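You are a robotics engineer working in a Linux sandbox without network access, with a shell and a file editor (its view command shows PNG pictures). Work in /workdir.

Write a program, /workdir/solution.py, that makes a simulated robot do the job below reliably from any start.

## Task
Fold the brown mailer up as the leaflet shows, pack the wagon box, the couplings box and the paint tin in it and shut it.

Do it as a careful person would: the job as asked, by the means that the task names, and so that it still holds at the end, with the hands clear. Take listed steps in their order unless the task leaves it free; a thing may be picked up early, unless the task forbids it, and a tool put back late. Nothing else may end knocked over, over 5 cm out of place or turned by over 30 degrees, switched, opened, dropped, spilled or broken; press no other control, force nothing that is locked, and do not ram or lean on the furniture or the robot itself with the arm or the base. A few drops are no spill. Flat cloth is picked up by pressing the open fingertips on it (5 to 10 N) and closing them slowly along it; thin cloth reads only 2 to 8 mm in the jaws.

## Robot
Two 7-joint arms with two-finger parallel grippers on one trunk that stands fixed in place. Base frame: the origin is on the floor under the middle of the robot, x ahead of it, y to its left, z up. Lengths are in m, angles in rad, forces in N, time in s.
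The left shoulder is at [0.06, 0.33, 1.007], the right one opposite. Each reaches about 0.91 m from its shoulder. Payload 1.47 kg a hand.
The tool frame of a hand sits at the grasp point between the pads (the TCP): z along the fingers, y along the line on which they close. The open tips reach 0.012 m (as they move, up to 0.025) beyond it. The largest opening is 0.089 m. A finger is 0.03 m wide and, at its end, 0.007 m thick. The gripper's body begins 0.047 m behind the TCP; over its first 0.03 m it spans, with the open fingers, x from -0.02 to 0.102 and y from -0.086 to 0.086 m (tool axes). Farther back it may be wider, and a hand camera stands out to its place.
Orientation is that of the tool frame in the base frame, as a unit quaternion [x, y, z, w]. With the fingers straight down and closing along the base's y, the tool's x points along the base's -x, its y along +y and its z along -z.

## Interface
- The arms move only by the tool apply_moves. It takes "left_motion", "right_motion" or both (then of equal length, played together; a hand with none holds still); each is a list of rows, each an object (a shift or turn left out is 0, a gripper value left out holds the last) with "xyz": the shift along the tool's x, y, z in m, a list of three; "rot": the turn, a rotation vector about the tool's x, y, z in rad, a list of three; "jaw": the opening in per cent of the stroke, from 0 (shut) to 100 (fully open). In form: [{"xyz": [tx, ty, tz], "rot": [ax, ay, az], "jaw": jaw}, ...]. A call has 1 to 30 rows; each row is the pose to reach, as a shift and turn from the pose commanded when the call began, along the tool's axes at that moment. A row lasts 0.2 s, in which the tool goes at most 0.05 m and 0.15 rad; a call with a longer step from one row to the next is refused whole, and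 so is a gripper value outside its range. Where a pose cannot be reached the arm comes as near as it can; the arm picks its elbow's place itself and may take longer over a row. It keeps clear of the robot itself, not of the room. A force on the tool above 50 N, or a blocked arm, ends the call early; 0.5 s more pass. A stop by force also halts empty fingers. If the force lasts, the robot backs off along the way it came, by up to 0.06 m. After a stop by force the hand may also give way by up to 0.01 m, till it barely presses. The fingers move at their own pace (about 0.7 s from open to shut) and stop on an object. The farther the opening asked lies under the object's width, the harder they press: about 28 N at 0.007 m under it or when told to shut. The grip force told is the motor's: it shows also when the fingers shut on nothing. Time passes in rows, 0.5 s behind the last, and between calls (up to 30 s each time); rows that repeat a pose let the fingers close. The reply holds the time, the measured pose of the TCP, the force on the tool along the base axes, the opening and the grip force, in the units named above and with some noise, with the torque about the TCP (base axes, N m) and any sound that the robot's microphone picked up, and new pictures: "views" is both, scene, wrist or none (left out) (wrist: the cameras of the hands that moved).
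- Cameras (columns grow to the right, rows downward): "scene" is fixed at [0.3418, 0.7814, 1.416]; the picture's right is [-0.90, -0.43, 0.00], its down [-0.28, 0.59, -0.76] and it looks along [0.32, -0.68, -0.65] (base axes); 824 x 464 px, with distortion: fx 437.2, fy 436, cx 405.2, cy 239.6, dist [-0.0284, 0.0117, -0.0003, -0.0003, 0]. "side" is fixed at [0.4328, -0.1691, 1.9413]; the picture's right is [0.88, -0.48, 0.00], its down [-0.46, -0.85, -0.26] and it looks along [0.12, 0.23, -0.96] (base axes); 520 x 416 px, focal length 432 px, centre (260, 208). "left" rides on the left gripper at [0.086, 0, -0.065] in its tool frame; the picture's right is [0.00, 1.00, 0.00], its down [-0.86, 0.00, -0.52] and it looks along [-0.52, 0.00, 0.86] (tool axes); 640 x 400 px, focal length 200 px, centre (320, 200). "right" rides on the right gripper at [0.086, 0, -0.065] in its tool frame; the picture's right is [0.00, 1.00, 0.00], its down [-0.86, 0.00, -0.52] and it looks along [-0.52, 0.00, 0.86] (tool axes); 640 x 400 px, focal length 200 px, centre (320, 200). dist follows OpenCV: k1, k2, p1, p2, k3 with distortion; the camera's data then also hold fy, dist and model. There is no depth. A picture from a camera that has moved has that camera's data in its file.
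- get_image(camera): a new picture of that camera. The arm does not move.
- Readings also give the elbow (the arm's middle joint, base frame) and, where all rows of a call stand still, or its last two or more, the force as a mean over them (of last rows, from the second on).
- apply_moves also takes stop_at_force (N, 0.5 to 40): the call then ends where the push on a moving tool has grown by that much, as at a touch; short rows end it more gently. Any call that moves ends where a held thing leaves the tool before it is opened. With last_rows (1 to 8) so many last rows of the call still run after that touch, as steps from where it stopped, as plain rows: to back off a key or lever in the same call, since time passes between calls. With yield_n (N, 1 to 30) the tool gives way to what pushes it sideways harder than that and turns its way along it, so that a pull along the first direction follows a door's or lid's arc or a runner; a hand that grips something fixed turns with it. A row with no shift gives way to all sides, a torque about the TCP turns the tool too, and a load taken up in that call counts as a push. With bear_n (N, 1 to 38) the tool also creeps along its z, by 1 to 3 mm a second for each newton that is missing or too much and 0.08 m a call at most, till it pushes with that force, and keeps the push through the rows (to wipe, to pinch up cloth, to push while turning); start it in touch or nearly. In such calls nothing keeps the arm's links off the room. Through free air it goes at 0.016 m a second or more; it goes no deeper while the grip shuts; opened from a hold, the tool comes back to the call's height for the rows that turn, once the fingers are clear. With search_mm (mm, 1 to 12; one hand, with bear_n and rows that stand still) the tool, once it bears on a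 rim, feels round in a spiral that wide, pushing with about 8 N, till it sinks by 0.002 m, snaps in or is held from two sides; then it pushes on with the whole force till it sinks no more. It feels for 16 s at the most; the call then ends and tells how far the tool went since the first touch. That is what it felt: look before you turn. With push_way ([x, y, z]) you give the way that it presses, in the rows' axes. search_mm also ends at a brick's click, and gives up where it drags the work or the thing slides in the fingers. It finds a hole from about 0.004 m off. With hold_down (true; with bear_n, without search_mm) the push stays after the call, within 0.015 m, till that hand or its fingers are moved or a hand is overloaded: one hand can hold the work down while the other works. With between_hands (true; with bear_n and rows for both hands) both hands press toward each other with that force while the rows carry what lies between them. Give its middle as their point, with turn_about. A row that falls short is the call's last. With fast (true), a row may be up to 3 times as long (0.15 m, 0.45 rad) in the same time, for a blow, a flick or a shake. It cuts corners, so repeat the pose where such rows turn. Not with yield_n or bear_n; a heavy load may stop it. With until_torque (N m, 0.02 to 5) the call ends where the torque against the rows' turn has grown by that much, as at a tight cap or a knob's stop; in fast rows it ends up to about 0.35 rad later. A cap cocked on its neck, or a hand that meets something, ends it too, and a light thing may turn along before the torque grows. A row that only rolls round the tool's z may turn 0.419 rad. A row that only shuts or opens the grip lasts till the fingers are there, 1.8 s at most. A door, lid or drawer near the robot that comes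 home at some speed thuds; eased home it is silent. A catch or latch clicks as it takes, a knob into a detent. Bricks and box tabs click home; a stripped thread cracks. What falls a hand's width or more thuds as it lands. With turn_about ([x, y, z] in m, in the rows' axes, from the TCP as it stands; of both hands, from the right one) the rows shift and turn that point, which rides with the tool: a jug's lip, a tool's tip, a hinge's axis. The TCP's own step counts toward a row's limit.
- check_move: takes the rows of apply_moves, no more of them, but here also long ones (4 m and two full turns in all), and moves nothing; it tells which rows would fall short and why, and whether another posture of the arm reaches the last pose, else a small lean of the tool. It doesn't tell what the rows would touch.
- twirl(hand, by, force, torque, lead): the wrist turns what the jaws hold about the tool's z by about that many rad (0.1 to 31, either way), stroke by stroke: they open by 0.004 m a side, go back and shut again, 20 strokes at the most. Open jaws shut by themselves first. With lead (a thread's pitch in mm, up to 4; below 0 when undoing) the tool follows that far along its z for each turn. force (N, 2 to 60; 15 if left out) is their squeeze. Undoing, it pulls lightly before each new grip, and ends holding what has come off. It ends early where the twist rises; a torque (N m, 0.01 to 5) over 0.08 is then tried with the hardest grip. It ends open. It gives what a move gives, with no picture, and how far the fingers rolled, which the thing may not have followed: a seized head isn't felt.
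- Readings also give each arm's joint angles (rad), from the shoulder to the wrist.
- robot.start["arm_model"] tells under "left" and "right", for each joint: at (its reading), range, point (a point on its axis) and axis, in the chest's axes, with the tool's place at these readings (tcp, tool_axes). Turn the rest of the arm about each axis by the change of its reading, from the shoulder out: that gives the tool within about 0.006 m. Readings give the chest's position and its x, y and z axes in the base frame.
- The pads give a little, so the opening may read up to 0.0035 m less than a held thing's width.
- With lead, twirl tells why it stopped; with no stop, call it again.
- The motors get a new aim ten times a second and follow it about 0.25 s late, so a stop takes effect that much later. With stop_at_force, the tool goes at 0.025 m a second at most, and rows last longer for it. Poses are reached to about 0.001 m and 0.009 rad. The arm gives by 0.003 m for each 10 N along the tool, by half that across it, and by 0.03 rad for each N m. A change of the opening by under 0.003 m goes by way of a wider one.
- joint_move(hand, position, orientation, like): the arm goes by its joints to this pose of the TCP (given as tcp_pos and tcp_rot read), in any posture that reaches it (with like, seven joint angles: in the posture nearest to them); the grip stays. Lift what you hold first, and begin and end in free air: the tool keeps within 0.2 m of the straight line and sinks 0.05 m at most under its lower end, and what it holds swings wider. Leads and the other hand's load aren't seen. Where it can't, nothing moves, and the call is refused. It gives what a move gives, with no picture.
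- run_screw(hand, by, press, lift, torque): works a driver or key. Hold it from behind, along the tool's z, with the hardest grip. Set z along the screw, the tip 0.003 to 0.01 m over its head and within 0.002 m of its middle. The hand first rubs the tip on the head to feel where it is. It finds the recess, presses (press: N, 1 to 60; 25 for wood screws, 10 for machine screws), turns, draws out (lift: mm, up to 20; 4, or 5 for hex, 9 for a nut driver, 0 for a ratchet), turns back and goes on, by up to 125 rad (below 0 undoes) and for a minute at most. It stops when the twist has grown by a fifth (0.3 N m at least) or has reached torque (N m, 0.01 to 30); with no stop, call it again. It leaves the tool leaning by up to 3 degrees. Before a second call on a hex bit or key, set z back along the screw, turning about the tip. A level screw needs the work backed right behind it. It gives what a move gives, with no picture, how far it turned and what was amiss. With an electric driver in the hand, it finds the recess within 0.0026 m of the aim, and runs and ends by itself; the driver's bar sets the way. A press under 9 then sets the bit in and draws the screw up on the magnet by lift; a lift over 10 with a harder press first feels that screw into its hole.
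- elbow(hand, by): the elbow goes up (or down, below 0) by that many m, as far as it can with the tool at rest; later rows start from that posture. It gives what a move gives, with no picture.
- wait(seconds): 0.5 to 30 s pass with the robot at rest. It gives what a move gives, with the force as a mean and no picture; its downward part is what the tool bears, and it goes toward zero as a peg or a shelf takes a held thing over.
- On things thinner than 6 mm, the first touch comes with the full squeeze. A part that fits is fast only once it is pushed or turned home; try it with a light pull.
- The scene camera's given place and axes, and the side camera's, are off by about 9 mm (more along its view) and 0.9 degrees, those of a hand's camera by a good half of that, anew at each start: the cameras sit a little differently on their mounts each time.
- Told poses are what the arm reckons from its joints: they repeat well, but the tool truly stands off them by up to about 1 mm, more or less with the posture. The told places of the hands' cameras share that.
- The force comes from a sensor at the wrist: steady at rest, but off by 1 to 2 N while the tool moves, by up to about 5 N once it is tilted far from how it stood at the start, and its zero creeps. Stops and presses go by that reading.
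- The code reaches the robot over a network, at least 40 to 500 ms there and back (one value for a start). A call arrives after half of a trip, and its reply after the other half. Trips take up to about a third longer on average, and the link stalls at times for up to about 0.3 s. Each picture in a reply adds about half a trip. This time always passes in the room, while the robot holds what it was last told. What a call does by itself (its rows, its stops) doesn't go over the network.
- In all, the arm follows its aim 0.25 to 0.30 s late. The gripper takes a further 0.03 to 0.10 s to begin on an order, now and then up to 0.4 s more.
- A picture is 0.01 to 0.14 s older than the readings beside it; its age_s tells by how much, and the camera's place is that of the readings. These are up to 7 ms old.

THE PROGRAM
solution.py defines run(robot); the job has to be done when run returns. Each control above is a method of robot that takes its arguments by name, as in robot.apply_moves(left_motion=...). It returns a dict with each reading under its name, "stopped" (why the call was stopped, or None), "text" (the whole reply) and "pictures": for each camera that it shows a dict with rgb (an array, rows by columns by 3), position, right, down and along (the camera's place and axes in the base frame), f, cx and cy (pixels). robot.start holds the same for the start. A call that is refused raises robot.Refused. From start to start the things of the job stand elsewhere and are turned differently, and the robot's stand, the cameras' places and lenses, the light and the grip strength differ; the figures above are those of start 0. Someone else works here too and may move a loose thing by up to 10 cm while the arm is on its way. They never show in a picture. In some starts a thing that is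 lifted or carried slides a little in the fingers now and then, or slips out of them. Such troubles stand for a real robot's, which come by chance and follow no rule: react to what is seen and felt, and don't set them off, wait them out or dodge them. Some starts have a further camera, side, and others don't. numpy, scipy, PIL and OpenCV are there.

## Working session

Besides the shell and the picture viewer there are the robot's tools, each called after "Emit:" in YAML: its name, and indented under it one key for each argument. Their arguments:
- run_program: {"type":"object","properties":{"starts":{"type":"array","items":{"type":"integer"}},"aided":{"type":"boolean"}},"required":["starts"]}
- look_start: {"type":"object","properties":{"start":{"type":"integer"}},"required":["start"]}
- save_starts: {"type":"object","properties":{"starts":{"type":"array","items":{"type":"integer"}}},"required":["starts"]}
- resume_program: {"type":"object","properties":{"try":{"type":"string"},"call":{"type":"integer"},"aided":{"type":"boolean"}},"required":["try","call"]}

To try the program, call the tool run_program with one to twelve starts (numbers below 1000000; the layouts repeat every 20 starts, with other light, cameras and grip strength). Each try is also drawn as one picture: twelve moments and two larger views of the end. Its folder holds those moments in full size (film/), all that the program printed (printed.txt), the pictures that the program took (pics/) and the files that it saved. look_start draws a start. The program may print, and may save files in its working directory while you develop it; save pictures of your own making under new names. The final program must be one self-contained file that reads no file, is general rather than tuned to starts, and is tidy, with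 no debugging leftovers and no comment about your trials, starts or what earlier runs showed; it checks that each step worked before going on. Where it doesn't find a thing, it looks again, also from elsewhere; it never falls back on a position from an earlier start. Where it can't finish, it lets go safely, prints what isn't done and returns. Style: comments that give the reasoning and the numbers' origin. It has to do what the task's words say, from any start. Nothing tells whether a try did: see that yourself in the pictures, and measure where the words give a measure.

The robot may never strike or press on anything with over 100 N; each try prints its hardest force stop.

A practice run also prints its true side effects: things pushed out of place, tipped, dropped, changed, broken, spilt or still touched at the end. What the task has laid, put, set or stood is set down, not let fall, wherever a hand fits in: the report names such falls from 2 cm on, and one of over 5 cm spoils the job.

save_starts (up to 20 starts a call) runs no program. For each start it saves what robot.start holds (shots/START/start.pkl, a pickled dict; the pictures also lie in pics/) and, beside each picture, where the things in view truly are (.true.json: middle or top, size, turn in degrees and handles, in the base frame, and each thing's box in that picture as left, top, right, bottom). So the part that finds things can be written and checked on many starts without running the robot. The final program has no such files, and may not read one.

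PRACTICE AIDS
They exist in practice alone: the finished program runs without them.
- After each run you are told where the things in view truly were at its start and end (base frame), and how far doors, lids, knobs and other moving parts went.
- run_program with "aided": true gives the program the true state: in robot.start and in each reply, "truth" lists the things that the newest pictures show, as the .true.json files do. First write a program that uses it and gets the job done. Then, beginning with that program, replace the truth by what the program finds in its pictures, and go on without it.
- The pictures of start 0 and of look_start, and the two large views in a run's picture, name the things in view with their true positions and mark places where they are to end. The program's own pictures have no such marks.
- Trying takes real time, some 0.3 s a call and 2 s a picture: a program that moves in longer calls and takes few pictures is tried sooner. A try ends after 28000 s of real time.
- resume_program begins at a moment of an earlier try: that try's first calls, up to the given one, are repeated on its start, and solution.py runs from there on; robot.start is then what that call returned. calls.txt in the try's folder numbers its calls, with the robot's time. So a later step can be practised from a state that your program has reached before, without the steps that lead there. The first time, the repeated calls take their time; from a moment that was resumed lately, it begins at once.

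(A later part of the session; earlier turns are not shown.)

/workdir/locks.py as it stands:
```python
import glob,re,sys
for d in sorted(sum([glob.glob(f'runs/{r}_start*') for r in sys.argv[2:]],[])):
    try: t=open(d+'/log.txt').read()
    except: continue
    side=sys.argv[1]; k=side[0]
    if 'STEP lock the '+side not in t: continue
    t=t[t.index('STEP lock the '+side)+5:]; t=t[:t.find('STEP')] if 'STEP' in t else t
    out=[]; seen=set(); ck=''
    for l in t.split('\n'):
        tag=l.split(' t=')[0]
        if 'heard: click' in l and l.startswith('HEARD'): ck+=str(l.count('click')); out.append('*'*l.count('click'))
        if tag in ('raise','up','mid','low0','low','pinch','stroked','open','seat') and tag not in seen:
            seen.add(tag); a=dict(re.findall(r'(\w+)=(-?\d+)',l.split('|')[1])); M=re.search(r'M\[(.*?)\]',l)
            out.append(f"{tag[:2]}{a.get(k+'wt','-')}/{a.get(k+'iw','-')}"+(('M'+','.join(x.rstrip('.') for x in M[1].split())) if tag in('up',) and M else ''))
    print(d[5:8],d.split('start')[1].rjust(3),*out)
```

```bash
cd /workdir && python3 locks.py right 070 && awk '/STEP fold the left ears/{p=1} p' runs/070_start130/log.txt | cut -c1-230
```

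```text
070 130 ra26/11 up43/15M-2,-0,1 mi70/60 lo72/87 lo70/106 pi70/110 st70/110 op59/98
070 131 ra14/7 up43/13M-2,-1,1 mi99/28 lo99/60 lo76/94 pi72/109 ** st80/100 op80/99 se92/89
070 132 ra42/14 up44/14M-2,-2,3 mi98/28 lo98/58 lo77/93 pi72/108 ** st81/99 op81/98 se92/89
070 133 ra18/8 up41/14M-3,-2,2 mi100/26 lo98/59 lo80/89 pi71/109 ** st81/99 op81/98 se88/92
070 134 ra42/13 up44/13M-1,-1,1 mi98/26 lo99/58 lo79/91 pi72/108 ** st81/100 op81/99 se90/91
070 135 ra16/7 up41/14M-3,-2,2 mi99/28 lo98/60 lo77/92 pi72/109 ** st81/100 op81/98 se94/87
070 136 ra24/10 up43/14M-2,-1,1 mi98/29 lo98/59 lo74/98 pi72/108 ** st81/100 op81/98 se88/92
070 137 ra44/13 up47/12M-2,-0,2 mi99/26 lo99/58 lo78/91 pi72/108 ** st81/99 op81/98 se88/92
070 138 ra25/10 up41/15M-3,-3,2 mi99/27 lo98/60 lo75/96 pi71/109 st74/106 op77/102 ** se92/88
070 139 ra39/13 up44/14M-2,-2,2 mi99/28 lo99/59 lo77/93 pi72/108 ** st81/100 op81/98 se94/86
070 143 ra44/14 up46/13M-1,-1,1 mi99/28 lo99/58 lo77/93 pi72/109 ** st81/100 op81/98 se88/91
070 144 ra38/12 up44/13M-2,-1,2 mi99/26 lo99/57 lo79/90 pi72/108 ** st81/100 op81/98 se89/92
STEP fold the left ears in call=102 t=235
ear t=256 R e[-6  5 16] F[-1  1 17] w0 | bw=60 fw=65 lbe=144 rbe=78 rfe=82 M[-0.  0.  1.] -0 0 | 
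off t=258 R e[-6  5 16] F[-1  1 17] w0 | bw=60 fw=65 lbe=78 l=18 rbe=78 rfe=82 M[-0.  0.  1.] -0 0 | 
ear t=266 R e[-6  5 16] F[ 0  0 19] w0 | bw=60 fw=65 lbe=78 lfe=150 rbe=78 rfe=82 M[-0.  0.  1.] -0 0 | 
off t=269 R e[-6  5 16] F[ 0  0 19] w0 | bw=60 fw=65 lbe=78 lfe=82 l=18 rbe=78 rfe=82 M[-0.  0.  1.] -0 0 | 
share 0.95 [12184, 12122, 12094, 12041]
LOOK v25 t=283 (437,221,739.6,-90) err[-0.9  0.1  0.3] front=65 back=59 lid=79 tuck=79 lfe=83 lbe=85 rfe=82 rbe=86
STEP curl the left side wall call=120 t=283
pushed t=305 L e[-6  0  3] F[-10  -1   5] w89 R e[-4  4 14] F[ 1 -1 18] w0 | bw=60 fw=65 lbe=78 lfe=82 rbe=78 rfe=82 M[0. 1. 1.] -0 0 | 
curl t=311 L e[-1 -1  0] F[-1  1  0] w89 R e[-4  4 13] F[ 3 -1 18] w0 | bw=60 fw=65 lbe=78 lfe=82 liw=15 low=46 lwt=46 rbe=78 rfe=82 M[1. 1. 1.] -0 0 | 
off t=313 R e[-4  4 13] F[ 4 -1 19] w0 | bw=60 fw=65 lfe=82 liw=4 low=18 lwt=20 l=18 rbe=78 rfe=82 M[1. 1. 1.] -0 0 | 
share 0.93 [12177, 12158]
LOOK v27 t=328 (437,220,739.6,-90) err[-0.6  0.6  0.3] front=65 back=59 lid=78 tuck=79 lfe=83 lbe=85 lo=17 lt=26 rfe=82 rbe=86
STEP bend the lid back call=137 t=328
at ear t=340 R e[-2  3  6] F[0 3 8] w44 | bw=55 fw=65 lbe=78 l=45 rbe=78 rfe=82 M[-2.  3. 15.] 1 13 | 
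grip t=341 R e[-3  2  6] F[0 2 7] w3 | bw=55 fw=65 lbe=78 l=46 rbe=89 rfe=82 M[-4.  4. 15.] 1 14 | 
3.2
pulled t=344 R e[-3  1  8] F[0 2 8] w3 | bw=72 fw=65 lbe=78 l=45 rbe=87 rfe=82 M[-5.  8.  2.] -2 0 | 
before t=346 R e[-3  1  8] F[0 1 9] w3 | bw=72 fw=65 l=44 rbe=87 rfe=82 M[-5.  7.  2.] -2 0 | 
SHORT left [-22.9 162.8 184.6] for [-20.  154.3 171. ] [0.202, 0.401, -0.068, 1.614, 0.056, 1.262, 1.723] [-1.5 11.  15.2] [-0.5 -2.7 11. ]
TROUBLE the left hand fell short ['act:1482', 'lid_back:918', 'go:217']
share 0.96 [14742, 14728]
LOOK v29 t=365 (440,226,739.6,-91) err[0.1 1.1 0.4] front=65 back=62 lid=54 tuck=69 lfe=83 lbe=85 lo=17 lt=26 rfe=82 rbe=86
at ear t=372 | bw=62 fw=65 lbe=78 l=-7 rbe=79 rfe=82 tf=14 M[ 1. -0.  1.] -0 0 | 
grip t=374 | bw=61 fw=65 lbe=78 l=-7 rbe=89 rfe=82 tf=14 M[-0.  1.  2.] -0 0 | 
2.8
pulled t=377 R e[-1  0  2] F[0 1 3] w3 | bw=90 fw=65 lbe=78 l=-7 rbe=89 rfe=82 tf=14 M[-0.  1.  1.] -1 0 | 
before t=379 R e[0 0 2] F[0 0 4] w3 | bw=90 fw=65 l=-7 rbe=89 rfe=82 tf=14 M[-0.  1.  1.] -1 0 | 
lid back t=383 L e[ 2 -1  1] F[ 2 -3  3] w3 R e[0 1 2] F[-1  3  3] w3 | bw=89 fw=65 l=-51 rbe=89 rfe=82 tf=41 M[-0.  2.  1.] -1 0 | 
off t=386 R e[0 0 2] F[0 1 4] w3 | bw=90 fw=65 l=-24 rbe=89 rfe=82 tf=18 M[-0.  1.  1.] -1 0 | 
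released t=395 | lbe=78 lfe=81 liw=4 low=15 lwt=20 rbe=79 rfe=82 M[-1.  2.  1.] -1 0 | 
share 0.93 [15000, 15002]
LOOK v31 t=398 (442,228,739.6,-92) err[0.3 0.9 0. ] front=65 back=61 lid=36 tuck=54 lfe=83 lbe=85 lo=17 lt=26 rfe=82 rbe=86
STEP lock the right side wall call=167 t=398
pushed t=413 L e[1 4 9] F[ 0 -2 19] w0 R e[7 0 3] F[13 -2 12] w89 | bw=60 fw=65 lbe=78 lfe=81 low=15 lwt=20 rbe=78 rfe=82 M[0. 1. 1.] -0 0 | 
curl t=419 L e[-1  4  9] F[-1 -2 19] w0 R e[ 1  0 -1] F[1 0 1] w89 | bw=60 fw=65 lbe=78 lfe=81 low=15 lwt=20 rbe=78 rfe=82 riw=16 row=53 rwt=34 M[-2.  1.  1.] -0 0 | 
off t=421 L e[-1  4  9] F[-1 -2 18] w0 | bw=60 fw=65 lbe=78 lfe=81 low=15 lwt=20 rbe=78 rfe=82 riw=6 row=23 rwt=15 M[-2.  1.  1.] -0 0 | 
on ears t=424 L e[-1  2  4] F[-1  0  6] w89 | bw=59 fw=67 lbe=76 lfe=80 liw=4 low=15 lwt=20 riw=6 row=23 rwt=14 M[-1. -0.  1.] -0 0 | 
raise t=430 L e[0 2 4] F[-1  0  6] w89 R e[ 0 -1 -1] F[1 0 1] w20 | fw=67 lbe=77 lfe=80 liw=4 low=15 lwt=20 rbe=78 rfe=82 riw=11 row=63 rwt=26 M[-1. -0.  2.] -0 0 | 
upright t=432 L e[0 3 4] F[-1 -1  7] w80 | lbe=77 lfe=81 liw=4 low=15 lwt=20 rbe=78 rfe=82 riw=11 row=63 rwt=26 M[-1. -0.  2.] -0 0 | 
upright t=433 L e[0 3 4] F[ 0 -1  7] w70 R e[ 0  0 -1] F[1 0 1] w20 | lbe=77 lfe=81 liw=4 low=15 lwt=20 rbe=80 rfe=84 riw=11 row=63 rwt=25 M[-1. -0.  2.] -0 0 | 
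upright t=439 L e[0 1 3] F[-1 -1  7] w61 | lbe=77 lfe=81 liw=4 low=15 lwt=20 rbe=84 rfe=87 riw=11 row=63 rwt=25 M[-1. -0.  1.] -0 0 | 
up t=441 L e[0 1 3] F[0 0 6] w61 R e[ 0  0 -1] F[2 0 1] w60 | lbe=78 lfe=82 liw=4 low=15 lwt=20 rbe=90 rfe=90 riw=15 row=90 rwt=43 M[-2. -0.  1.] -0 0 | 
mid t=444 L e[0 2 3] F[-1 -1  5] w61 R e[0 0 0] F[0 1 2] w48 | fw=89 lbe=77 lfe=81 liw=4 low=15 lwt=20 rbe=90 rfe=90 riw=60 row=90 rwt=70 M[-2. -0.  1.] -0 0 | 
low0 t=446 L e[0 2 3] F[ 0 -1  5] w61 R e[0 0 0] F[-1  1  2] w32 | fw=90 lbe=77 lfe=81 liw=4 low=15 lwt=20 rbe=90 rfe=90 riw=87 row=90 rwt=72 M[-2. -0.  1.] -0 0 | 
low t=447 L e[-1  2  3] F[-1 -1  5] w61 | lbe=75 lfe=79 liw=4 low=15 lwt=20 rbe=90 rfe=90 riw=106 row=90 rwt=70 M[ 1. -0.  6.] -0 3 | 
pinch t=449 L e[0 2 3] F[0 0 5] w61 | lbe=74 lfe=79 liw=4 low=15 lwt=20 rbe=90 rfe=90 riw=110 row=90 rwt=70 M[ 0. -0.  3.] -0 1 | 
9.2 26.2
eased 9.2 5.3
stroked t=452 L e[0 2 3] F[ 0 -1  5] w61 R e[-2  1  6] F[0 0 8] w9 | lbe=74 lfe=78 liw=4 low=15 lwt=20 rbe=90 rfe=90 riw=110 row=90 rwt=70 M[ 0. -0.  1.] -0 0 | 
open t=453 L e[0 2 3] F[ 0 -1  6] w61 | lbe=73 lfe=77 liw=4 low=15 lwt=20 rbe=89 rfe=89 riw=98 row=88 rwt=59 M[ 1. -0.  2.] -0 0 | 
empty 8.7
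TROUBLE the side wall has sprung up between the jaws ['act:1500', 'side_wall:1009']
share 0.86 [13454, 13504, 12680]
LOOK v33 t=470 (439,222,739.6,-93) err[-0.5  0.5  0.5] front=71 back=60 lid=36 tuck=40 lfe=83 lbe=85 lo=17 lt=26 rfe=82 rbe=86 ro=48 rt=46 ri=65
on ears t=488 L e[0 2 3] F[-1 -1  7] w89 | bw=59 fw=72 lbe=68 lfe=74 liw=4 low=15 lwt=20 l=-24 rbe=78 rfe=82 M[0. 1. 1.] 0 0 | 
again t=494 L e[0 2 3] F[-1  0  6] w89 | fw=72 lbe=67 lfe=73 liw=4 low=15 lwt=20 rbe=78 rfe=82 riw=68 row=54 rwt=35 M[0. 1. 2.] -1 0 | 
upright t=496 L e[0 3 4] F[-2 -1  7] w80 | fw=81 lbe=67 lfe=73 liw=4 low=15 lwt=20 rbe=78 rfe=82 riw=68 row=54 rwt=35 M[0. 1. 2.] -1 0 | 
upright t=501 L e[0 2 4] F[-1 -1  7] w71 | lbe=67 lfe=73 liw=4 low=15 lwt=20 rbe=78 rfe=86 riw=68 row=54 rwt=35 M[0. 1. 2.] -1 0 | 
upright t=503 L e[0 2 3] F[-1  0  7] w61 | lbe=68 lfe=73 liw=4 low=9 lwt=20 rbe=81 rfe=87 riw=68 row=54 rwt=35 M[0. 1. 2.] -1 0 | 
up t=504 L e[0 2 3] F[-1  0  6] w61 R e[ 1  0 -1] F[2 0 0] w60 | lbe=72 lfe=78 liw=4 low=10 lwt=20 rbe=86 rfe=89 riw=68 row=77 rwt=35 M[-1. -1.  8.] -1 4 | 
mid t=507 L e[0 2 3] F[ 0 -1  6] w61 | fw=90 lbe=69 lfe=75 liw=4 low=10 lwt=20 rbe=89 rfe=89 riw=88 row=86 rwt=45 M[-2. -1.  1.] -1 0 | 
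low0 t=509 L e[0 2 2] F[ 0 -1  6] w61 | fw=90 lbe=68 lfe=75 liw=4 low=10 lwt=20 rbe=89 rfe=89 riw=104 row=89 rwt=56 M[-2. -1.  1.] -1 0 | 
low t=511 L e[0 2 2] F[ 0 -1  5] w61 | lbe=69 lfe=76 liw=4 low=10 lwt=20 rbe=90 rfe=90 riw=118 row=90 rwt=59 M[ 1. -1.  6.] -1 3 | 
pinch t=513 L e[0 2 2] F[ 0 -1  5] w62 R e[ 1 -1 -1] F[2 1 0] w9 | lbe=65 lfe=71 liw=4 low=10 lwt=20 rbe=90 rfe=90 riw=119 row=90 rwt=61 M[ 2. -1.  3.] -1 1 | 
9.2 27.4
eased 9.700000000000001 5.0
stroked t=516 L e[0 2 2] F[ 0 -1  6] w61 R e[-2  0  6] F[0 2 7] w10 | lbe=65 lfe=71 liw=4 low=10 lwt=20 rbe=90 rfe=90 riw=118 row=90 rwt=61 M[ 1. -2.  1.] -1 0 | 
open t=518 L e[0 2 2] F[ 0 -1  5] w61 | lbe=65 lfe=71 liw=4 low=10 lwt=20 rbe=89 rfe=89 riw=103 row=89 rwt=54 M[ 1. -0.  3.] 0 1 | 
empty 15.6
TROUBLE the side wall has sprung up between the jaws ['act:1500', 'side_wall:1009']
share 0.84 [13662, 13698, 13690]
LOOK v35 t=535 (429,214,739.6,-95) err[-1.1  0.7  0.4] front=71 back=58 lid=35 tuck=42 lfe=83 lbe=85 lo=17 lt=26 rfe=82 rbe=86 ro=50 rt=46 ri=65
on ears t=553 L e[-1  1  2] F[-1 -1  7] w89 | bw=57 fw=72 lbe=61 lfe=64 liw=4 low=15 lwt=20 l=-23 rfe=82 riw=68 M[-0.  1.  2.] -0 0 | 
again t=559 L e[-1  1  2] F[-1 -1  6] w89 | fw=72 lbe=60 lfe=63 liw=4 low=15 lwt=20 rbe=78 rfe=82 riw=68 row=58 rwt=38 M[1. 0. 2.] -0 0 Jr[ 2.9 -0.9 -2.1  2.3 -0.1 -0.2 -2.6] | 
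upright t=560 L e[-2  1  3] F[-2 -1  7] w80 | fw=80 lbe=60 lfe=64 liw=4 low=15 lwt=20 rbe=78 rfe=82 riw=68 row=58 rwt=38 M[1. 1. 2.] -0 0 Jr[ 2.9 -0.9 -2.1  2.3 -0.1 -0.2 -2.6] | 
upright t=562 L e[-1  1  3] F[-1 -1  7] w70 | lbe=61 lfe=64 liw=4 low=11 lwt=20 rbe=78 rfe=86 riw=68 row=57 rwt=38 M[1. 0. 3.] -0 1 Jr[ 2.9 -0.9 -2.1  2.3 -0.1 -0.2 -2.6] | 
upright t=564 L e[-1  1  3] F[-1 -1  7] w62 | lbe=62 lfe=65 liw=4 low=10 lwt=20 rbe=79 rfe=82 riw=68 row=52 rwt=38 M[1. 0. 4.] -0 2 Jr[ 2.9 -0.9 -2.1  2.3 -0.1 -0.2 -2.6] | 
up t=565 L e[-1  1  2] F[-1 -1  6] w62 R e[1 1 0] F[2 1 0] w60 | lbe=67 lfe=70 liw=4 low=10 lwt=20 rbe=86 rfe=87 riw=68 row=76 rwt=38 M[-0.  0. 10.] -0 5 Jr[ 2.9 -0.8 -2.1  2.3 -0.1 -0.3 -2.6] | 
HEARD ['right hand out of reach, approached as far as the arm can: row 3 (row 3: joint 1 at its end (1 is at the shoulder); short by 0.008 m and 0.14 rad)']
TROUBLE row 1 steps farther than a row can; nothing moved ['<lambda>:1593', 'lock_side:1504', 'attempt:1354', 'venture:1346', 'act:1500', 'side_wall:991', 'go:968', 'go:216', 'move:178', 'play:153', 'f:1656', 'call:67', '_answer:5
```

View /workdir/runs/070_start130/film.png

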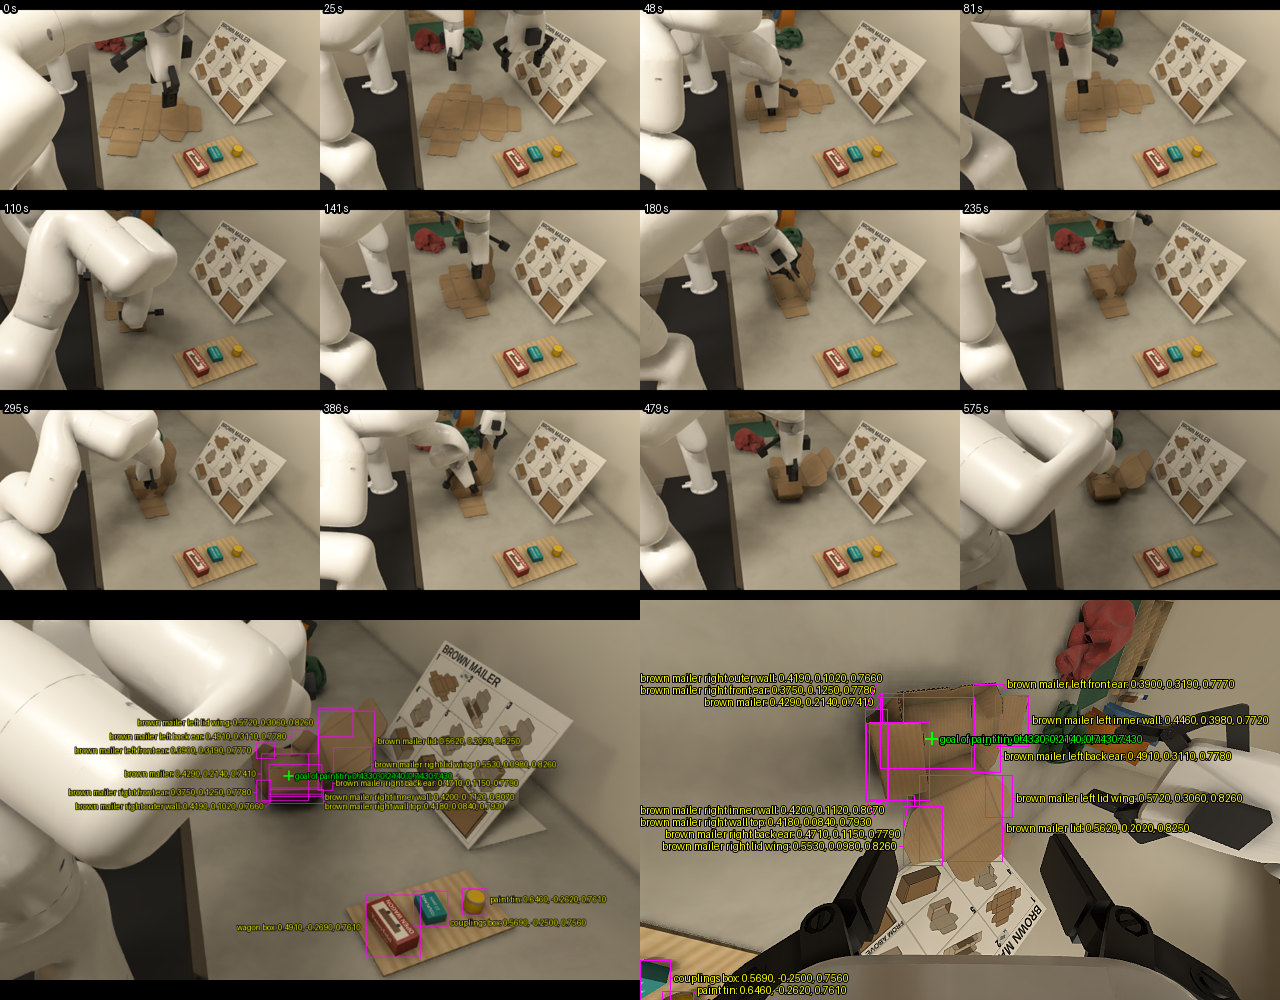

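```bash
cd /workdir && awk '/STEP fold the right ears/{p=0} /STEP raise the back/{p=1} p' runs/070_start130/log.txt | cut -c1-230; echo; awk '/STEP raise the front/{p=0} /STEP raise the back/{p=1} p' runs/070_start131/log.txt | cut -c1-230; echo; for d in runs/06[0-7]_start* runs/070_start*; do [ -f $d/log.txt ] && awk -v d=$d '/STEP raise the front/{p=0} /STEP raise the back/{p=1} p && /^(over|28|90) /{match($0,/bw=[0-9]+/); s=s" "$1":"substr($0,RSTART+3,RLENGTH-3); match($0,/ l=-?[0-9]+/); if(RSTART) s=s"/"substr($0,RSTART+3,RLENGTH-3)} p && /^LOOK/{match($0,/back=[0-9]+/); s=s" rest:"substr($0,RSTART+5,RLENGTH-5)} END{if(s) print substr(d,6),s}' $d/log.txt; done | awk '{printf "%s | ", $0; if(NR%2==0) print ""}'
```

```text
STEP raise the back wall call=38 t=74
held t=92 L e[0 2 2] F[-1  0  0] w89 R e[-3  0 10] F[ 0 -3 24] w0 |  M[-0.  1.  2.] -1 0 Jr[ 2.9 -0.5 -2.2  2.4  2.3  0.3 -1.6] | 
pushed t=94 L e[0 5 5] F[-1  6  0] w89 R e[-3  0 10] F[ 1 -3 24] w0 |  M[-0. -0.  2.] 0 0 Jr[ 2.9 -0.5 -2.1  2.4  2.3  0.3 -1.6] | 
28 t=97 L e[-1  4  5] F[-2  6  3] w89 R e[-3  0 10] F[ 1 -3 25] w0 | bw=10 l=24 tf=7 M[-0. -0.  1.] 0 0 Jr[ 2.9 -0.5 -2.1  2.4  2.3  0.3 -1.6] | 
off t=99 L e[0 2 4] F[-1  0  1] w89 R e[-3  0 10] F[ 1 -3 26] w0 | l=4 M[-0. -0.  1.] 0 0 Jr[ 2.9 -0.5 -2.2  2.4  2.3  0.3 -1.6] | 
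25 t=102 L e[0 3 4] F[-1  4  2] w89 R e[-4  0 10] F[ 0 -3 24] w0 | bw=10 l=22 tf=4 M[-0. -1.  1.] 0 0 Jr[ 2.9 -0.5 -2.1  2.4  2.3  0.3 -1.6] | 
90 t=105 L e[1 0 2] F[-1  1  1] w89 R e[-4  0 10] F[ 0 -3 24] w0 | bw=60 l=39 tf=5 M[-0. -1.  1.] 0 0 Jr[ 2.9 -0.5 -2.1  2.4  2.3  0.3 -1.6] | 
over t=110 R e[-4  0 10] F[ 0 -3 24] w0 | bw=121 l=36 tf=4 M[-0. -1.  1.] 0 0 Jr[ 2.9 -0.5 -2.2  2.4  2.3  0.3 -1.6] | 
back t=117 | l=19 M[ 1. -1.  2.] 0 0 | 
share 0.99 [6821, 2006]
LOOK v17 t=124 (354,159,739.6,-98) err[-0.6 -0.4  0.2] back=63 lid=83 tuck=85
STEP raise the front wall call=56 t=124
drag grip t=134 | bw=64 l=19 M[-1.  0.  2.] -0 0 | 
2.8
dragged t=138 | bw=64 l=19 M[-1.  0.  1.] 0 0 | 
share 0.97 [9037]
LOOK v19 t=144 (439,221,739.6,-90) err[-0.5  0.3  0.2] back=63 lid=82 tuck=84
held t=156 L e[ 0 10 15] F[ 1  4 27] w0 | bw=64 l=19 M[0. 1. 1.] 0 0 | 
pushed t=159 L e[ 0 13 16] F[ 2 10 25] w0 R e[-2 -6  2] F[  0 -10   7] w44 | bw=64 l=19 M[0. 1. 1.] 0 0 | 
(3, 18) t=160 L e[ 0 13 16] F[ 2 10 25] w0 R e[ -1 -10  -3] F[ -1 -13   0] w44 | bw=64 l=19 M[0. 1. 1.] 0 0 | 
(12, 20) t=162 L e[ 0 13 16] F[ 2 10 25] w0 R e[ -1 -10  -3] F[  0 -14   0] w44 | bw=64 fw=10 l=19 M[0. 1. 1.] 0 0 | 
(25, 20) t=163 L e[ 0 13 16] F[ 2 10 25] w0 R e[ -2 -10  -1] F[  1 -13   1] w44 | bw=64 fw=22 l=19 M[0. 1. 1.] 0 0 | 
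off t=164 L e[ 0 10 15] F[ 1  5 26] w0 R e[0 2 1] F[ 0 -1  2] w42 | bw=64 fw=5 l=19 M[0. 1. 1.] 0 0 | 
in t=167 L e[ 0 11 15] F[ 1  5 26] w0 R e[ 1 -3 -2] F[ 1 -5  0] w43 | bw=63 fw=41 l=19 M[0. 1. 1.] 0 0 | 
over t=170 L e[ 0 10 15] F[ 1  5 26] w0 R e[1 0 1] F[ 0 -2  4] w14 | bw=63 fw=135 l=19 M[0. 1. 1.] 0 0 | 
front t=180 |  M[-1. -1.  1.] 0 0 | 
share 0.98 [11690, 11068]
LOOK v21 t=188 (438,222,739.6,-90) err[0.1 0.5 0.1] front=70 back=62 lid=81 tuck=82

STEP raise the back wall call=38 t=72
held t=88 R e[-4  4 13] F[-2 -3 22] w0 |  M[-1.  1.  1.] 0 0 | 
pushed t=91 L e[-2  5  3] F[-1  9  2] w89 R e[-4  3 13] F[-1 -4 22] w0 |  M[ 0. -0.  1.] 0 0 | 
28 t=93 L e[-3  3  2] F[-2  7  3] w89 R e[-4  3 13] F[-1 -5 22] w0 | bw=6 l=27 tf=8 M[-0. -2.  2.] 1 0 | 
off t=95 R e[-4  3 13] F[-1 -5 22] w0 | l=7 M[-0. -2.  1.] 1 0 | 
25 t=98 R e[-4  3 13] F[-1 -5 23] w0 | bw=12 l=21 tf=3 M[-0. -2.  2.] 1 0 | 
90 t=101 R e[-4  3 13] F[-1 -5 22] w0 | bw=72 l=24 tf=4 M[-0. -2.  2.] 1 0 | 
over t=105 R e[-4  3 13] F[-1 -5 22] w0 | bw=132 l=21 tf=3 M[-0. -2.  1.] 1 0 | 
back t=112 R e[ 0 -2 -1] F[-2 -2  0] w0 | l=11 M[ 1. -2.  1.] 1 0 | 
share 0.91 [9524, 5418]
LOOK v18 t=119 (403,194,739.8,-87) err[-0.2 -0.2  0.1] back=69 lid=80 tuck=82

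060_start40  28:9/24 90:72/24 over:133/20 rest:68 | 060_start42  28:8/24 90:72/23 over:134/20 rest:69 | 
060_start43  28:10/22 90:72/23 over:134/20 rest:70 | 060_start45  28:7/25 90:71/26 over:132/22 rest:66 | 
060_start47  28:5/28 90:71/26 over:132/22 rest:69 | 060_start48  28:6/27 90:70/27 over:131/23 rest:68 | 
060_start49  28:9/24 90:69/27 over:132/22 rest:63 | 060_start50  28:5/28 90:70/26 over:131/23 rest:67 | 
060_start53  28:9/23 90:69/28 over:131/23 rest:68 | 060_start54  28:8/25 90:72/24 over:133/20 rest:69 | 
060_start56  28:7/25 90:70/26 over:132/22 rest:68 | 060_start58  28:8/24 90:71/24 over:132/21 rest:68 | 
061_start60  28:9/25 90:72/24 over:133/20 rest:69 | 061_start61  28:7/26 90:70/27 over:131/23 rest:68 | 
061_start64  28:10/22 90:74/21 over:134/18 rest:70 | 061_start66  28:7/26 90:71/24 over:133/21 rest:69 | 
061_start69  28:9/24 rest: 28:13/22 90:70/23 over:134/19 rest:73 | 061_start71  28:9/24 90:68/29 over:129/25 rest:68 | 
061_start72  28:8/25 90:72/24 over:133/20 rest:70 | 061_start73  28:5/28 90:70/26 over:132/23 rest:67 | 
061_start74  28:9/23 90:69/27 over:131/23 rest:68 | 061_start75  28:7/26 90:72/23 over:133/20 rest:68 | 
061_start77  28:8/24 90:69/28 over:131/23 rest:67 | 061_start79  28:6/27 rest: 28:12/24 90:72/24 over:133/21 rest:69 | 
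062_start73  28:5/29 90:70/28 over:131/23 rest:67 | 062_start79  28:9/24 90:72/23 over:133/20 rest:70 | 
062_start82  28:8/24 90:72/23 over:133/20 rest:69 | 062_start83  28:7/26 90:71/25 over:132/21 rest:69 | 
062_start85  28:9/23 90:68/29 over:130/24 rest:67 | 062_start87  28:5/28 90:70/27 over:132/23 rest:69 | 
062_start88  28:10/23 90:63/35 over:126/30 rest:63 | 062_start89  28:10/23 90:67/30 over:130/24 rest:67 | 
062_start90  28:6/27 90:70/26 over:132/23 rest:68 | 062_start93  28:7/26 90:70/26 over:132/22 rest:69 | 
062_start96  28:10/22 90:63/34 over:126/30 rest:65 | 062_start98  28:7/26 90:68/28 over:130/24 rest:68 | 
064_start100  28:9/25 90:72/23 over:133/20 rest:69 | 064_start103  28:8/25 90:72/23 over:134/19 rest:73 | 
064_start104  28:7/27 90:69/28 over:130/24 rest:68 | 064_start105  28:5/28 90:70/28 over:131/24 rest:68 | 
064_start107  28:8/25 90:71/25 over:132/21 rest:67 | 064_start108  28:6/27 90:68/30 over:130/25 rest:66 | 
064_start109  28:5/29 90:69/27 over:131/23 rest:68 | 064_start110  28:10/23 90:67/30 over:129/25 rest:66 | 
064_start112  28:8/25 90:69/28 over:131/23 rest:69 | 064_start117  28:6/27 90:69/28 over:130/24 rest:68 | 
064_start118  28:10/22 90:62/35 over:124/31 rest:64 | 064_start119  28:8/25 90:71/25 over:132/21 rest:69 | 
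067_start105  28:8/25 90:70/26 over:131/22 rest:68 | 067_start107  28:9/23 90:70/26 over:132/21 rest:68 | 
067_start118  28:9/24 90:73/23 over:133/20 rest:68 | 067_start122  28:7/25 90:69/27 over:131/24 rest:69 | 
067_start123  28:8/24 90:71/24 over:133/20 rest:70 | 067_start82  28:8/26 90:71/25 over:132/22 rest:67 | 
070_start130  28:10/24 90:60/39 over:121/36 rest:63 | 070_start131  28:6/27 90:72/24 over:132/21 rest:69 | 
070_start132  28:7/25 90:72/24 over:134/20 rest:69 | 070_start133  28:8/25 90:71/26 over:132/22 rest:68 | 
070_start134  28:9/24 90:68/29 over:129/25 rest:67 | 070_start135  28:7/25 90:72/24 over:132/20 rest:68 | 
070_start136  28:6/27 90:70/26 over:132/22 rest:68 | 070_start137  28:6/27 90:67/31 over:129/26 rest:67 | 
070_start138  28:7/26 90:71/25 over:132/21 rest:68 | 070_start139  28:8/25 90:70/25 over:132/22 rest:69 | 
070_start143  28:7/25 90:73/23 over:133/20 rest:70 | 070_start144  28:7/26 90:71/26 over:132/22 rest:70 | 
```

```bash
cd /workdir && cat src/c_shape.py; cat ears.py
```

```text
# ---------------------------------------------------------------------------------------------
# The mailer's shape. Its frame stands on the table under the middle of the base, with u to the
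# right and v toward the lid. Sizes are those of the flat blank, from crease to crease.

Panel = namedtuple("Panel", "parent hinge axis outline")
LID = 109.6  # from the lid's hinge to the tuck's crease


def cut_blank():
    def box(u0, u1, v0, v1):
        return [(u0, v0), (u1, v0), (u1, v1), (u0, v1)]

    corner = [(57.4 + 20 * cos(a), 263 + 20 * sin(a)) for a in (0, 30, 60, 90)]
    tuck = [(77.4, 227.1)] + corner
    ear = [(90, 59.5), (139, 59.5), (142.8, 63), (142.8, 100.3), (117, 114.3), (90, 116.2)]
    wing = [(82, 120.5), (100, 126), (112.5, 137.3), (126, 153.3), (134.3, 168), (134.3, 203.2), (82, 221.7)]
    panels = {"base": Panel(None, 0 * U, U, box(-93.2, 93.2, -56.5, 56.5)),
              "front": Panel("base", -56.5 * V, -U, box(-90, 90, -117.8, -56.5)),
              "back": Panel("base", 56.5 * V, U, box(-90, 90, 56.5, 117.5)),
              "lid": Panel("back", 117.5 * V, U, box(-82, 82, 117.5, 227.1)),
              "tuck": Panel("lid", 227.1 * V, U, tuck + [(-u, v) for u, v in tuck[::-1]])}
    for side, s in SIDE.items():
        for name, parent, hinge, outline in (
                ("front ear", "front", 90, [(u, -v) for u, v in ear]),
                ("back ear", "back", 90, ear),
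                ("outer", "base", 93.2, box(93.2, 154.2, -58, 58)),
                ("top", side + " outer", 154.2, box(154.2, 161.3, -54, 54)),
                ("inner", side + " top", 161.3, [(161.3, -54), (221, -51), (221, 51), (161.3, 54)]),
                ("wing", "lid", 82, wing)):
            panels[side + " " + name] = Panel(parent, s * hinge * U, -s * V, [(s * u, v) for u, v in outline])
    return {name: panel._replace(outline=np.array([(u, v, CARD / 2) for u, v in panel.outline]))
            for name, panel in panels.items()}


PANELS = cut_blank()
PLACE = ("x", "y", "yaw")


def flat_state(x, y, z, yaw):
    """A state gives the frame's place and each crease's fold in degrees. The lid's and the tuck's
    are counted from lying back on the table, since that is what the hands need to know."""
    return dict({name: 0.0 for name in PANELS}, x=x, y=y, z=z, yaw=yaw)


def folded(state):
    """For each panel the turn and shift that take it from the flat blank into the base frame."""
    def turned(axis, degrees):
        return cv2.Rodrigues(axis * np.radians(degrees))[0]

    placed = {None: (turned(W, state["yaw"]), np.array([state["x"], state["y"], state["z"]]))}
    for name, panel in PANELS.items():
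        R, t = placed[panel.parent]
        fold = turned(panel.axis, state[name] - (state[panel.parent] if name in ("lid", "tuck") else 0))
        hinge = panel.hinge + CARD / 2 * W
        placed[name] = R @ fold, R @ (hinge - fold @ hinge) + t
    return [placed[name] for name in PANELS]


def outlines(state):
    return [panel.outline @ R.T + t for panel, (R, t) in zip(PANELS.values(), folded(state))]


def rim_samples(spacing=7):
    """Points along all panels' edges, clear of the corners: panel number, place and edge direction."""
    samples = []
    for i, panel in enumerate(PANELS.values()):
        for a, b in zip(panel.outline, np.roll(panel.outline, -1, 0)):
            length = np.linalg.norm(b - a)
            count = int(round(length / spacing))
            samples += [(i, a + (b - a) * (k + 0.5) / count, (b - a) / length) for k in range(count)]
    # The model leaves out the thumb notch and the four tabs.
    plain = [(i, p, way) for i, p, way in samples
             if not (p[1] < -117 and abs(p[0]) < 13 or abs(p[0]) > 220 and 17 < abs(p[1]) < 43)]
    return [np.array(column) for column in zip(*plain)]


RIM_PANEL, RIM_POINT, RIM_WAY = rim_samples()


def rim(state):
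    """The samples in the base frame: places, edge directions and the panels' normals."""
    R, t = (np.array(column)[RIM_PANEL] for column in zip(*folded(state)))
    return np.einsum("nij,nj->ni", R, RIM_POINT) + t, np.einsum("nij,nj->ni", R, RIM_WAY), R[:, :, 2]
import glob,re,subprocess,sys
for d in sorted(glob.glob('runs/05[5-9]_*')+glob.glob('runs/06*_*')):
    run,st=d[5:].split('_')
    try: t=subprocess.run(['./lg',run,st],capture_output=True,text=True).stdout
    except: continue
    a=t.find('STEP lock the right'); b=t.find('STEP lock the left')
    if a<0 or b<0: continue
    R=t[a:b]; L=t[b:]
    def get(T,tag,keys,last=False):
        ls=[l for l in T.split('\n') if l.startswith(tag+' ')]
        if not ls: return None
        l=ls[-1 if last else 0]
        return [ (re.search(r'\b'+k+r'=(-?\d+)',l) or [0,'--'])[1] for k in keys]
    M=lambda T,tag:(re.search(r'\n'+tag+r' .*M\[(.*?)\]',T) or [0,''])[1]
    print(run,st,'on',get(R,'on ears',['lbe','lfe']),'up',get(R,'up',['lbe','lfe']),'away',get(R,'away',['lbe','lfe','low'],True),'raise',get(L,'raise',['lbe','lfe','low','lwt']),M(R,'on ears'),'|',M(R,'stroked'))
```

```bash
cd /workdir && ls runs/068_start123/ | head -40; for d in runs/070_start*; do awk -v d=$d '/STEP lock the left/{p=0} /STEP lock the right/{p=1} p && /^(on ears|upright|up|mid|low0) /{print substr(d,15), $0}' $d/log.txt | sed -E 's/R e\[[^|]*//; s/(liw|low|lwt|rlw)=[0-9]+ //g' | sed -n '1p;4p;5p;6p' | cut -c1-150; done
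```

```text
calls.txt
film
film.png
job_lock_the_right_side_wall.pkl
log.txt
pics
printed.txt
snap_166_onears_scene.png
snap_167_onears_left.png
snap_168_onears_right.png
snap_172_upright_scene.png
snap_173_upright_left.png
snap_174_upright_right.png
snap_176_upright_scene.png
snap_177_upright_left.png
snap_178_upright_right.png
snap_180_upright_scene.png
snap_181_upright_left.png
snap_182_upright_right.png
snap_184_up_scene.png
snap_185_up_left.png
snap_186_up_right.png
snap_188_mid_scene.png
snap_189_mid_left.png
snap_190_mid_right.png
snap_193_low_scene.png
snap_194_low_left.png
snap_195_low_right.png
solution.py
view_000_left.pkl
view_001_right.pkl
view_002_left.pkl
view_003_right.pkl
view_004_left.pkl
view_005_right.pkl
view_006_left.pkl
view_007_right.pkl
130 on ears t=424 L e[-1  2  4] F[-1  0  6] w89 | bw=59 fw=67 lbe=76 lfe=80 riw=6 row=23 rwt=14 M[-1. -0.  1.] -0 0 | 
130 upright t=439 L e[0 1 3] F[-1 -1  7] w61 | lbe=77 lfe=81 rbe=84 rfe=87 riw=11 row=63 rwt=25 M[-1. -0.  1.] -0 0 | 
130 up t=441 L e[0 1 3] F[0 0 6] w61 | lbe=78 lfe=82 rbe=90 rfe=90 riw=15 row=90 rwt=43 M[-2. -0.  1.] -0 0 | 
130 mid t=444 L e[0 2 3] F[-1 -1  5] w61 | fw=89 lbe=77 lfe=81 rbe=90 rfe=90 riw=60 row=90 rwt=70 M[-2. -0.  1.] -0 0 | 
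131 on ears t=382 L e[0 1 4] F[0 0 7] w89 | bw=63 fw=66 lbe=80 lfe=82 riw=4 row=29 rwt=9 M[-1. -1.  1.] 0 0 | 
131 upright t=402 L e[0 1 3] F[ 0 -1  6] w61 | lbe=80 lfe=82 rbe=87 riw=7 row=70 rwt=14 M[-1. -1.  2.] 0 0 | 
131 up t=404 L e[0 1 3] F[0 0 6] w61 | lbe=81 lfe=84 rbe=90 rfe=90 riw=13 row=90 rwt=43 M[-2. -1.  1.] 0 0 | 
131 mid t=407 L e[0 1 3] F[-1  0  5] w61 | lbe=81 lfe=84 rbe=90 rfe=90 riw=28 row=90 rwt=99 M[-2. -2.  1.] -1 0 | 
132 on ears t=358 L e[0 2 4] F[0 0 7] w89 | bw=66 fw=67 lbe=80 lfe=82 riw=6 row=18 rwt=20 M[-2. -2.  2.] 0 0 | 
132 upright t=372 L e[0 1 3] F[0 0 6] w62 | lbe=82 lfe=82 rfe=86 riw=14 row=53 rwt=41 M[-2. -2.  2.] 0 0 | 
132 up t=374 L e[0 1 2] F[0 0 6] w62 | lbe=82 lfe=82 rbe=90 rfe=90 riw=14 row=90 rwt=44 M[-2. -2.  3.] 0 0 | 
132 mid t=377 L e[0 1 2] F[-1  0  5] w62 | lbe=82 lfe=82 rbe=90 rfe=90 riw=28 row=89 rwt=98 M[-2. -3.  2.] -1 0 | 
133 on ears t=345 L e[0 2 4] F[-1  0  6] w89 | bw=62 fw=66 lbe=78 lfe=80 riw=4 row=27 rwt=10 M[-2. -1.  1.] -0 0 | 
133 upright t=362 L e[-1  2  3] F[-1  0  5] w63 | lbe=79 lfe=79 rbe=86 rfe=87 riw=8 row=68 rwt=17 M[-2. -1.  2.] -0 0 | 
133 up t=364 L e[0 1 2] F[-1  0  5] w63 | lbe=80 lfe=81 rbe=90 rfe=90 riw=14 row=90 rwt=41 M[-3. -2.  2.] -0 0 | 
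133 mid t=366 L e[0 1 2] F[0 0 5] w63 | lbe=80 lfe=81 rbe=90 rfe=90 riw=26 row=90 rwt=100 M[-3. -2.  1.] -1 0 | 
134 on ears t=458 L e[-1  2  4] F[-1  0  7] w89 | bw=62 fw=67 lbe=79 lfe=81 riw=4 row=19 rwt=20 M[-1. -1.  1.] 0 0 | 
134 upright t=469 L e[0 1 4] F[-1 -1  6] w62 | lbe=80 lfe=82 rbe=84 rfe=85 riw=13 row=54 rwt=42 M[-1. -1.  1.] 0 0 | 
134 up t=472 L e[0 1 3] F[-1  0  6] w62 | lbe=80 lfe=82 rbe=90 rfe=90 riw=13 row=90 rwt=44 M[-1. -1.  1.] 0 0 | 
134 mid t=474 L e[-1  1  3] F[ 0 -1  6] w62 | lbe=79 lfe=81 rbe=90 rfe=90 riw=26 row=90 rwt=98 M[-1. -1.  1.] -1 0 | 
135 on ears t=339 L e[0 2 3] F[0 0 6] w89 | bw=63 fw=67 lbe=79 lfe=82 riw=3 row=28 rwt=9 M[-2. -1.  1.] -1 0 | 
135 upright t=358 L e[0 2 3] F[-1  0  5] w62 | lbe=79 lfe=82 rbe=87 riw=7 row=68 rwt=16 M[-2. -1.  2.] -1 0 | 
135 up t=360 L e[0 2 3] F[0 0 5] w62 | lbe=80 lfe=83 rbe=90 rfe=90 riw=14 row=90 rwt=41 M[-3. -2.  2.] -1 0 | 
135 mid t=362 L e[0 2 3] F[0 0 5] w62 | lbe=80 lfe=83 rbe=90 rfe=90 riw=28 row=90 rwt=99 M[-3. -2.  1.] -1 0 | 
136 on ears t=317 L e[0 2 4] F[-1  0  6] w89 | bw=63 fw=66 lbe=79 lfe=81 riw=5 row=24 rwt=14 M[-2. -1.  1.] 0 0 | 
136 upright t=330 L e[0 2 3] F[1 0 6] w62 | lbe=79 lfe=81 rbe=86 rfe=86 riw=10 row=65 rwt=23 M[-2. -1.  2.] 0 0 | 
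136 up t=332 L e[0 2 3] F[0 0 5] w62 | lbe=79 lfe=82 rbe=90 rfe=90 riw=14 row=90 rwt=43 M[-2. -1.  1.] -1 0 | 
136 mid t=334 L e[0 1 2] F[0 0 5] w62 | lbe=79 lfe=82 rbe=89 rfe=89 riw=29 row=89 rwt=98 M[-3. -2.  1.] -1 0 | 
137 on ears t=397 L e[-1  2  4] F[0 0 7] w89 | bw=63 fw=66 lbe=79 lfe=83 riw=4 row=19 rwt=22 M[-1. -0.  2.] 0 0 | 
137 upright t=416 L e[0 2 3] F[0 0 6] w62 | lbe=79 lfe=83 rbe=84 riw=13 row=52 rwt=44 M[-2. -0.  2.] 0 0 | 
137 up t=419 L e[0 2 3] F[0 0 6] w62 | lbe=79 lfe=83 rbe=89 rfe=89 riw=12 row=89 rwt=47 M[-2. -0.  2.] 0 0 | 
137 mid t=421 L e[0 2 3] F[-1  0  5] w62 | lbe=79 lfe=83 rbe=90 rfe=90 riw=26 row=90 rwt=99 M[-2. -0.  2.] 0 0 | 
138 on ears t=424 L e[0 2 4] F[-1  0  6] w89 | bw=64 fw=65 lbe=79 lfe=82 riw=5 row=23 rwt=15 M[-2. -2.  1.] -0 0 | 
138 upright t=446 L e[0 2 4] F[0 0 6] w62 | lbe=80 lfe=84 rbe=86 rfe=86 riw=10 row=64 rwt=24 M[-3. -2.  2.] -0 0 | 
138 up t=448 L e[0 2 4] F[0 0 6] w62 | lbe=79 lfe=84 rbe=90 rfe=90 riw=15 row=90 rwt=41 M[-3. -3.  2.] -0 0 | 
138 mid t=450 L e[0 1 4] F[0 0 6] w62 | lbe=79 lfe=84 rbe=90 rfe=90 riw=27 row=90 rwt=99 M[-3. -3.  1.] -0 0 | 
139 on ears t=343 L e[0 2 4] F[0 0 7] w89 | bw=63 fw=68 lbe=78 lfe=81 riw=5 row=19 rwt=18 M[-1. -2.  3.] -1 0 | 
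139 upright t=361 L e[0 1 3] F[0 1 6] w61 | lbe=78 lfe=80 rbe=86 riw=13 row=55 rwt=38 M[-1. -2.  2.] -1 0 | 
139 up t=363 L e[-1  2  3] F[-1  0  6] w61 | lbe=78 lfe=81 rbe=90 rfe=90 riw=14 row=90 rwt=44 M[-2. -2.  2.] -1 0 | 
139 mid t=366 L e[-1  2  3] F[-1  0  5] w61 | lbe=78 lfe=81 rbe=90 rfe=90 riw=28 row=90 rwt=99 M[-2. -3.  2.] -1 0 | 
143 on ears t=365 L e[0 2 4] F[1 0 7] w89 | bw=64 fw=65 lbe=79 lfe=81 riw=5 row=18 rwt=21 M[-1. -1.  1.] 0 0 | 
143 upright t=383 L e[0 1 3] F[0 0 6] w62 | lbe=78 lfe=82 rbe=85 riw=14 row=52 rwt=44 M[-1. -1.  1.] 0 0 | 
143 up t=386 L e[0 1 3] F[0 0 6] w62 | lbe=78 lfe=81 rbe=90 rfe=90 riw=13 row=90 rwt=46 M[-1. -1.  1.] 0 0 | 
143 mid t=388 L e[0 1 3] F[0 0 6] w62 | lbe=77 lfe=81 rbe=90 rfe=90 riw=28 row=90 rwt=99 M[-1. -1.  1.] 0 0 | 
144 on ears t=399 L e[0 2 4] F[ 0 -1  6] w89 | bw=63 fw=66 lbe=80 lfe=83 riw=4 row=19 rwt=20 M[-2. -1.  1.] 1 0 | 
144 upright t=418 L e[0 2 3] F[1 0 5] w61 | lbe=80 lfe=82 rbe=85 riw=12 row=56 rwt=38 M[-2. -1.  1.] 1 0 | 
144 up t=421 L e[-1  2  3] F[0 0 5] w61 | lbe=80 lfe=82 rbe=90 rfe=90 riw=13 row=90 rwt=44 M[-2. -1.  2.] 1 0 | 
144 mid t=423 L e[-1  2  3] F[0 0 5] w61 | lbe=80 lfe=82 rbe=90 rfe=90 riw=26 row=90 rwt=99 M[-3. -1.  1.] -0 0 | 
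```

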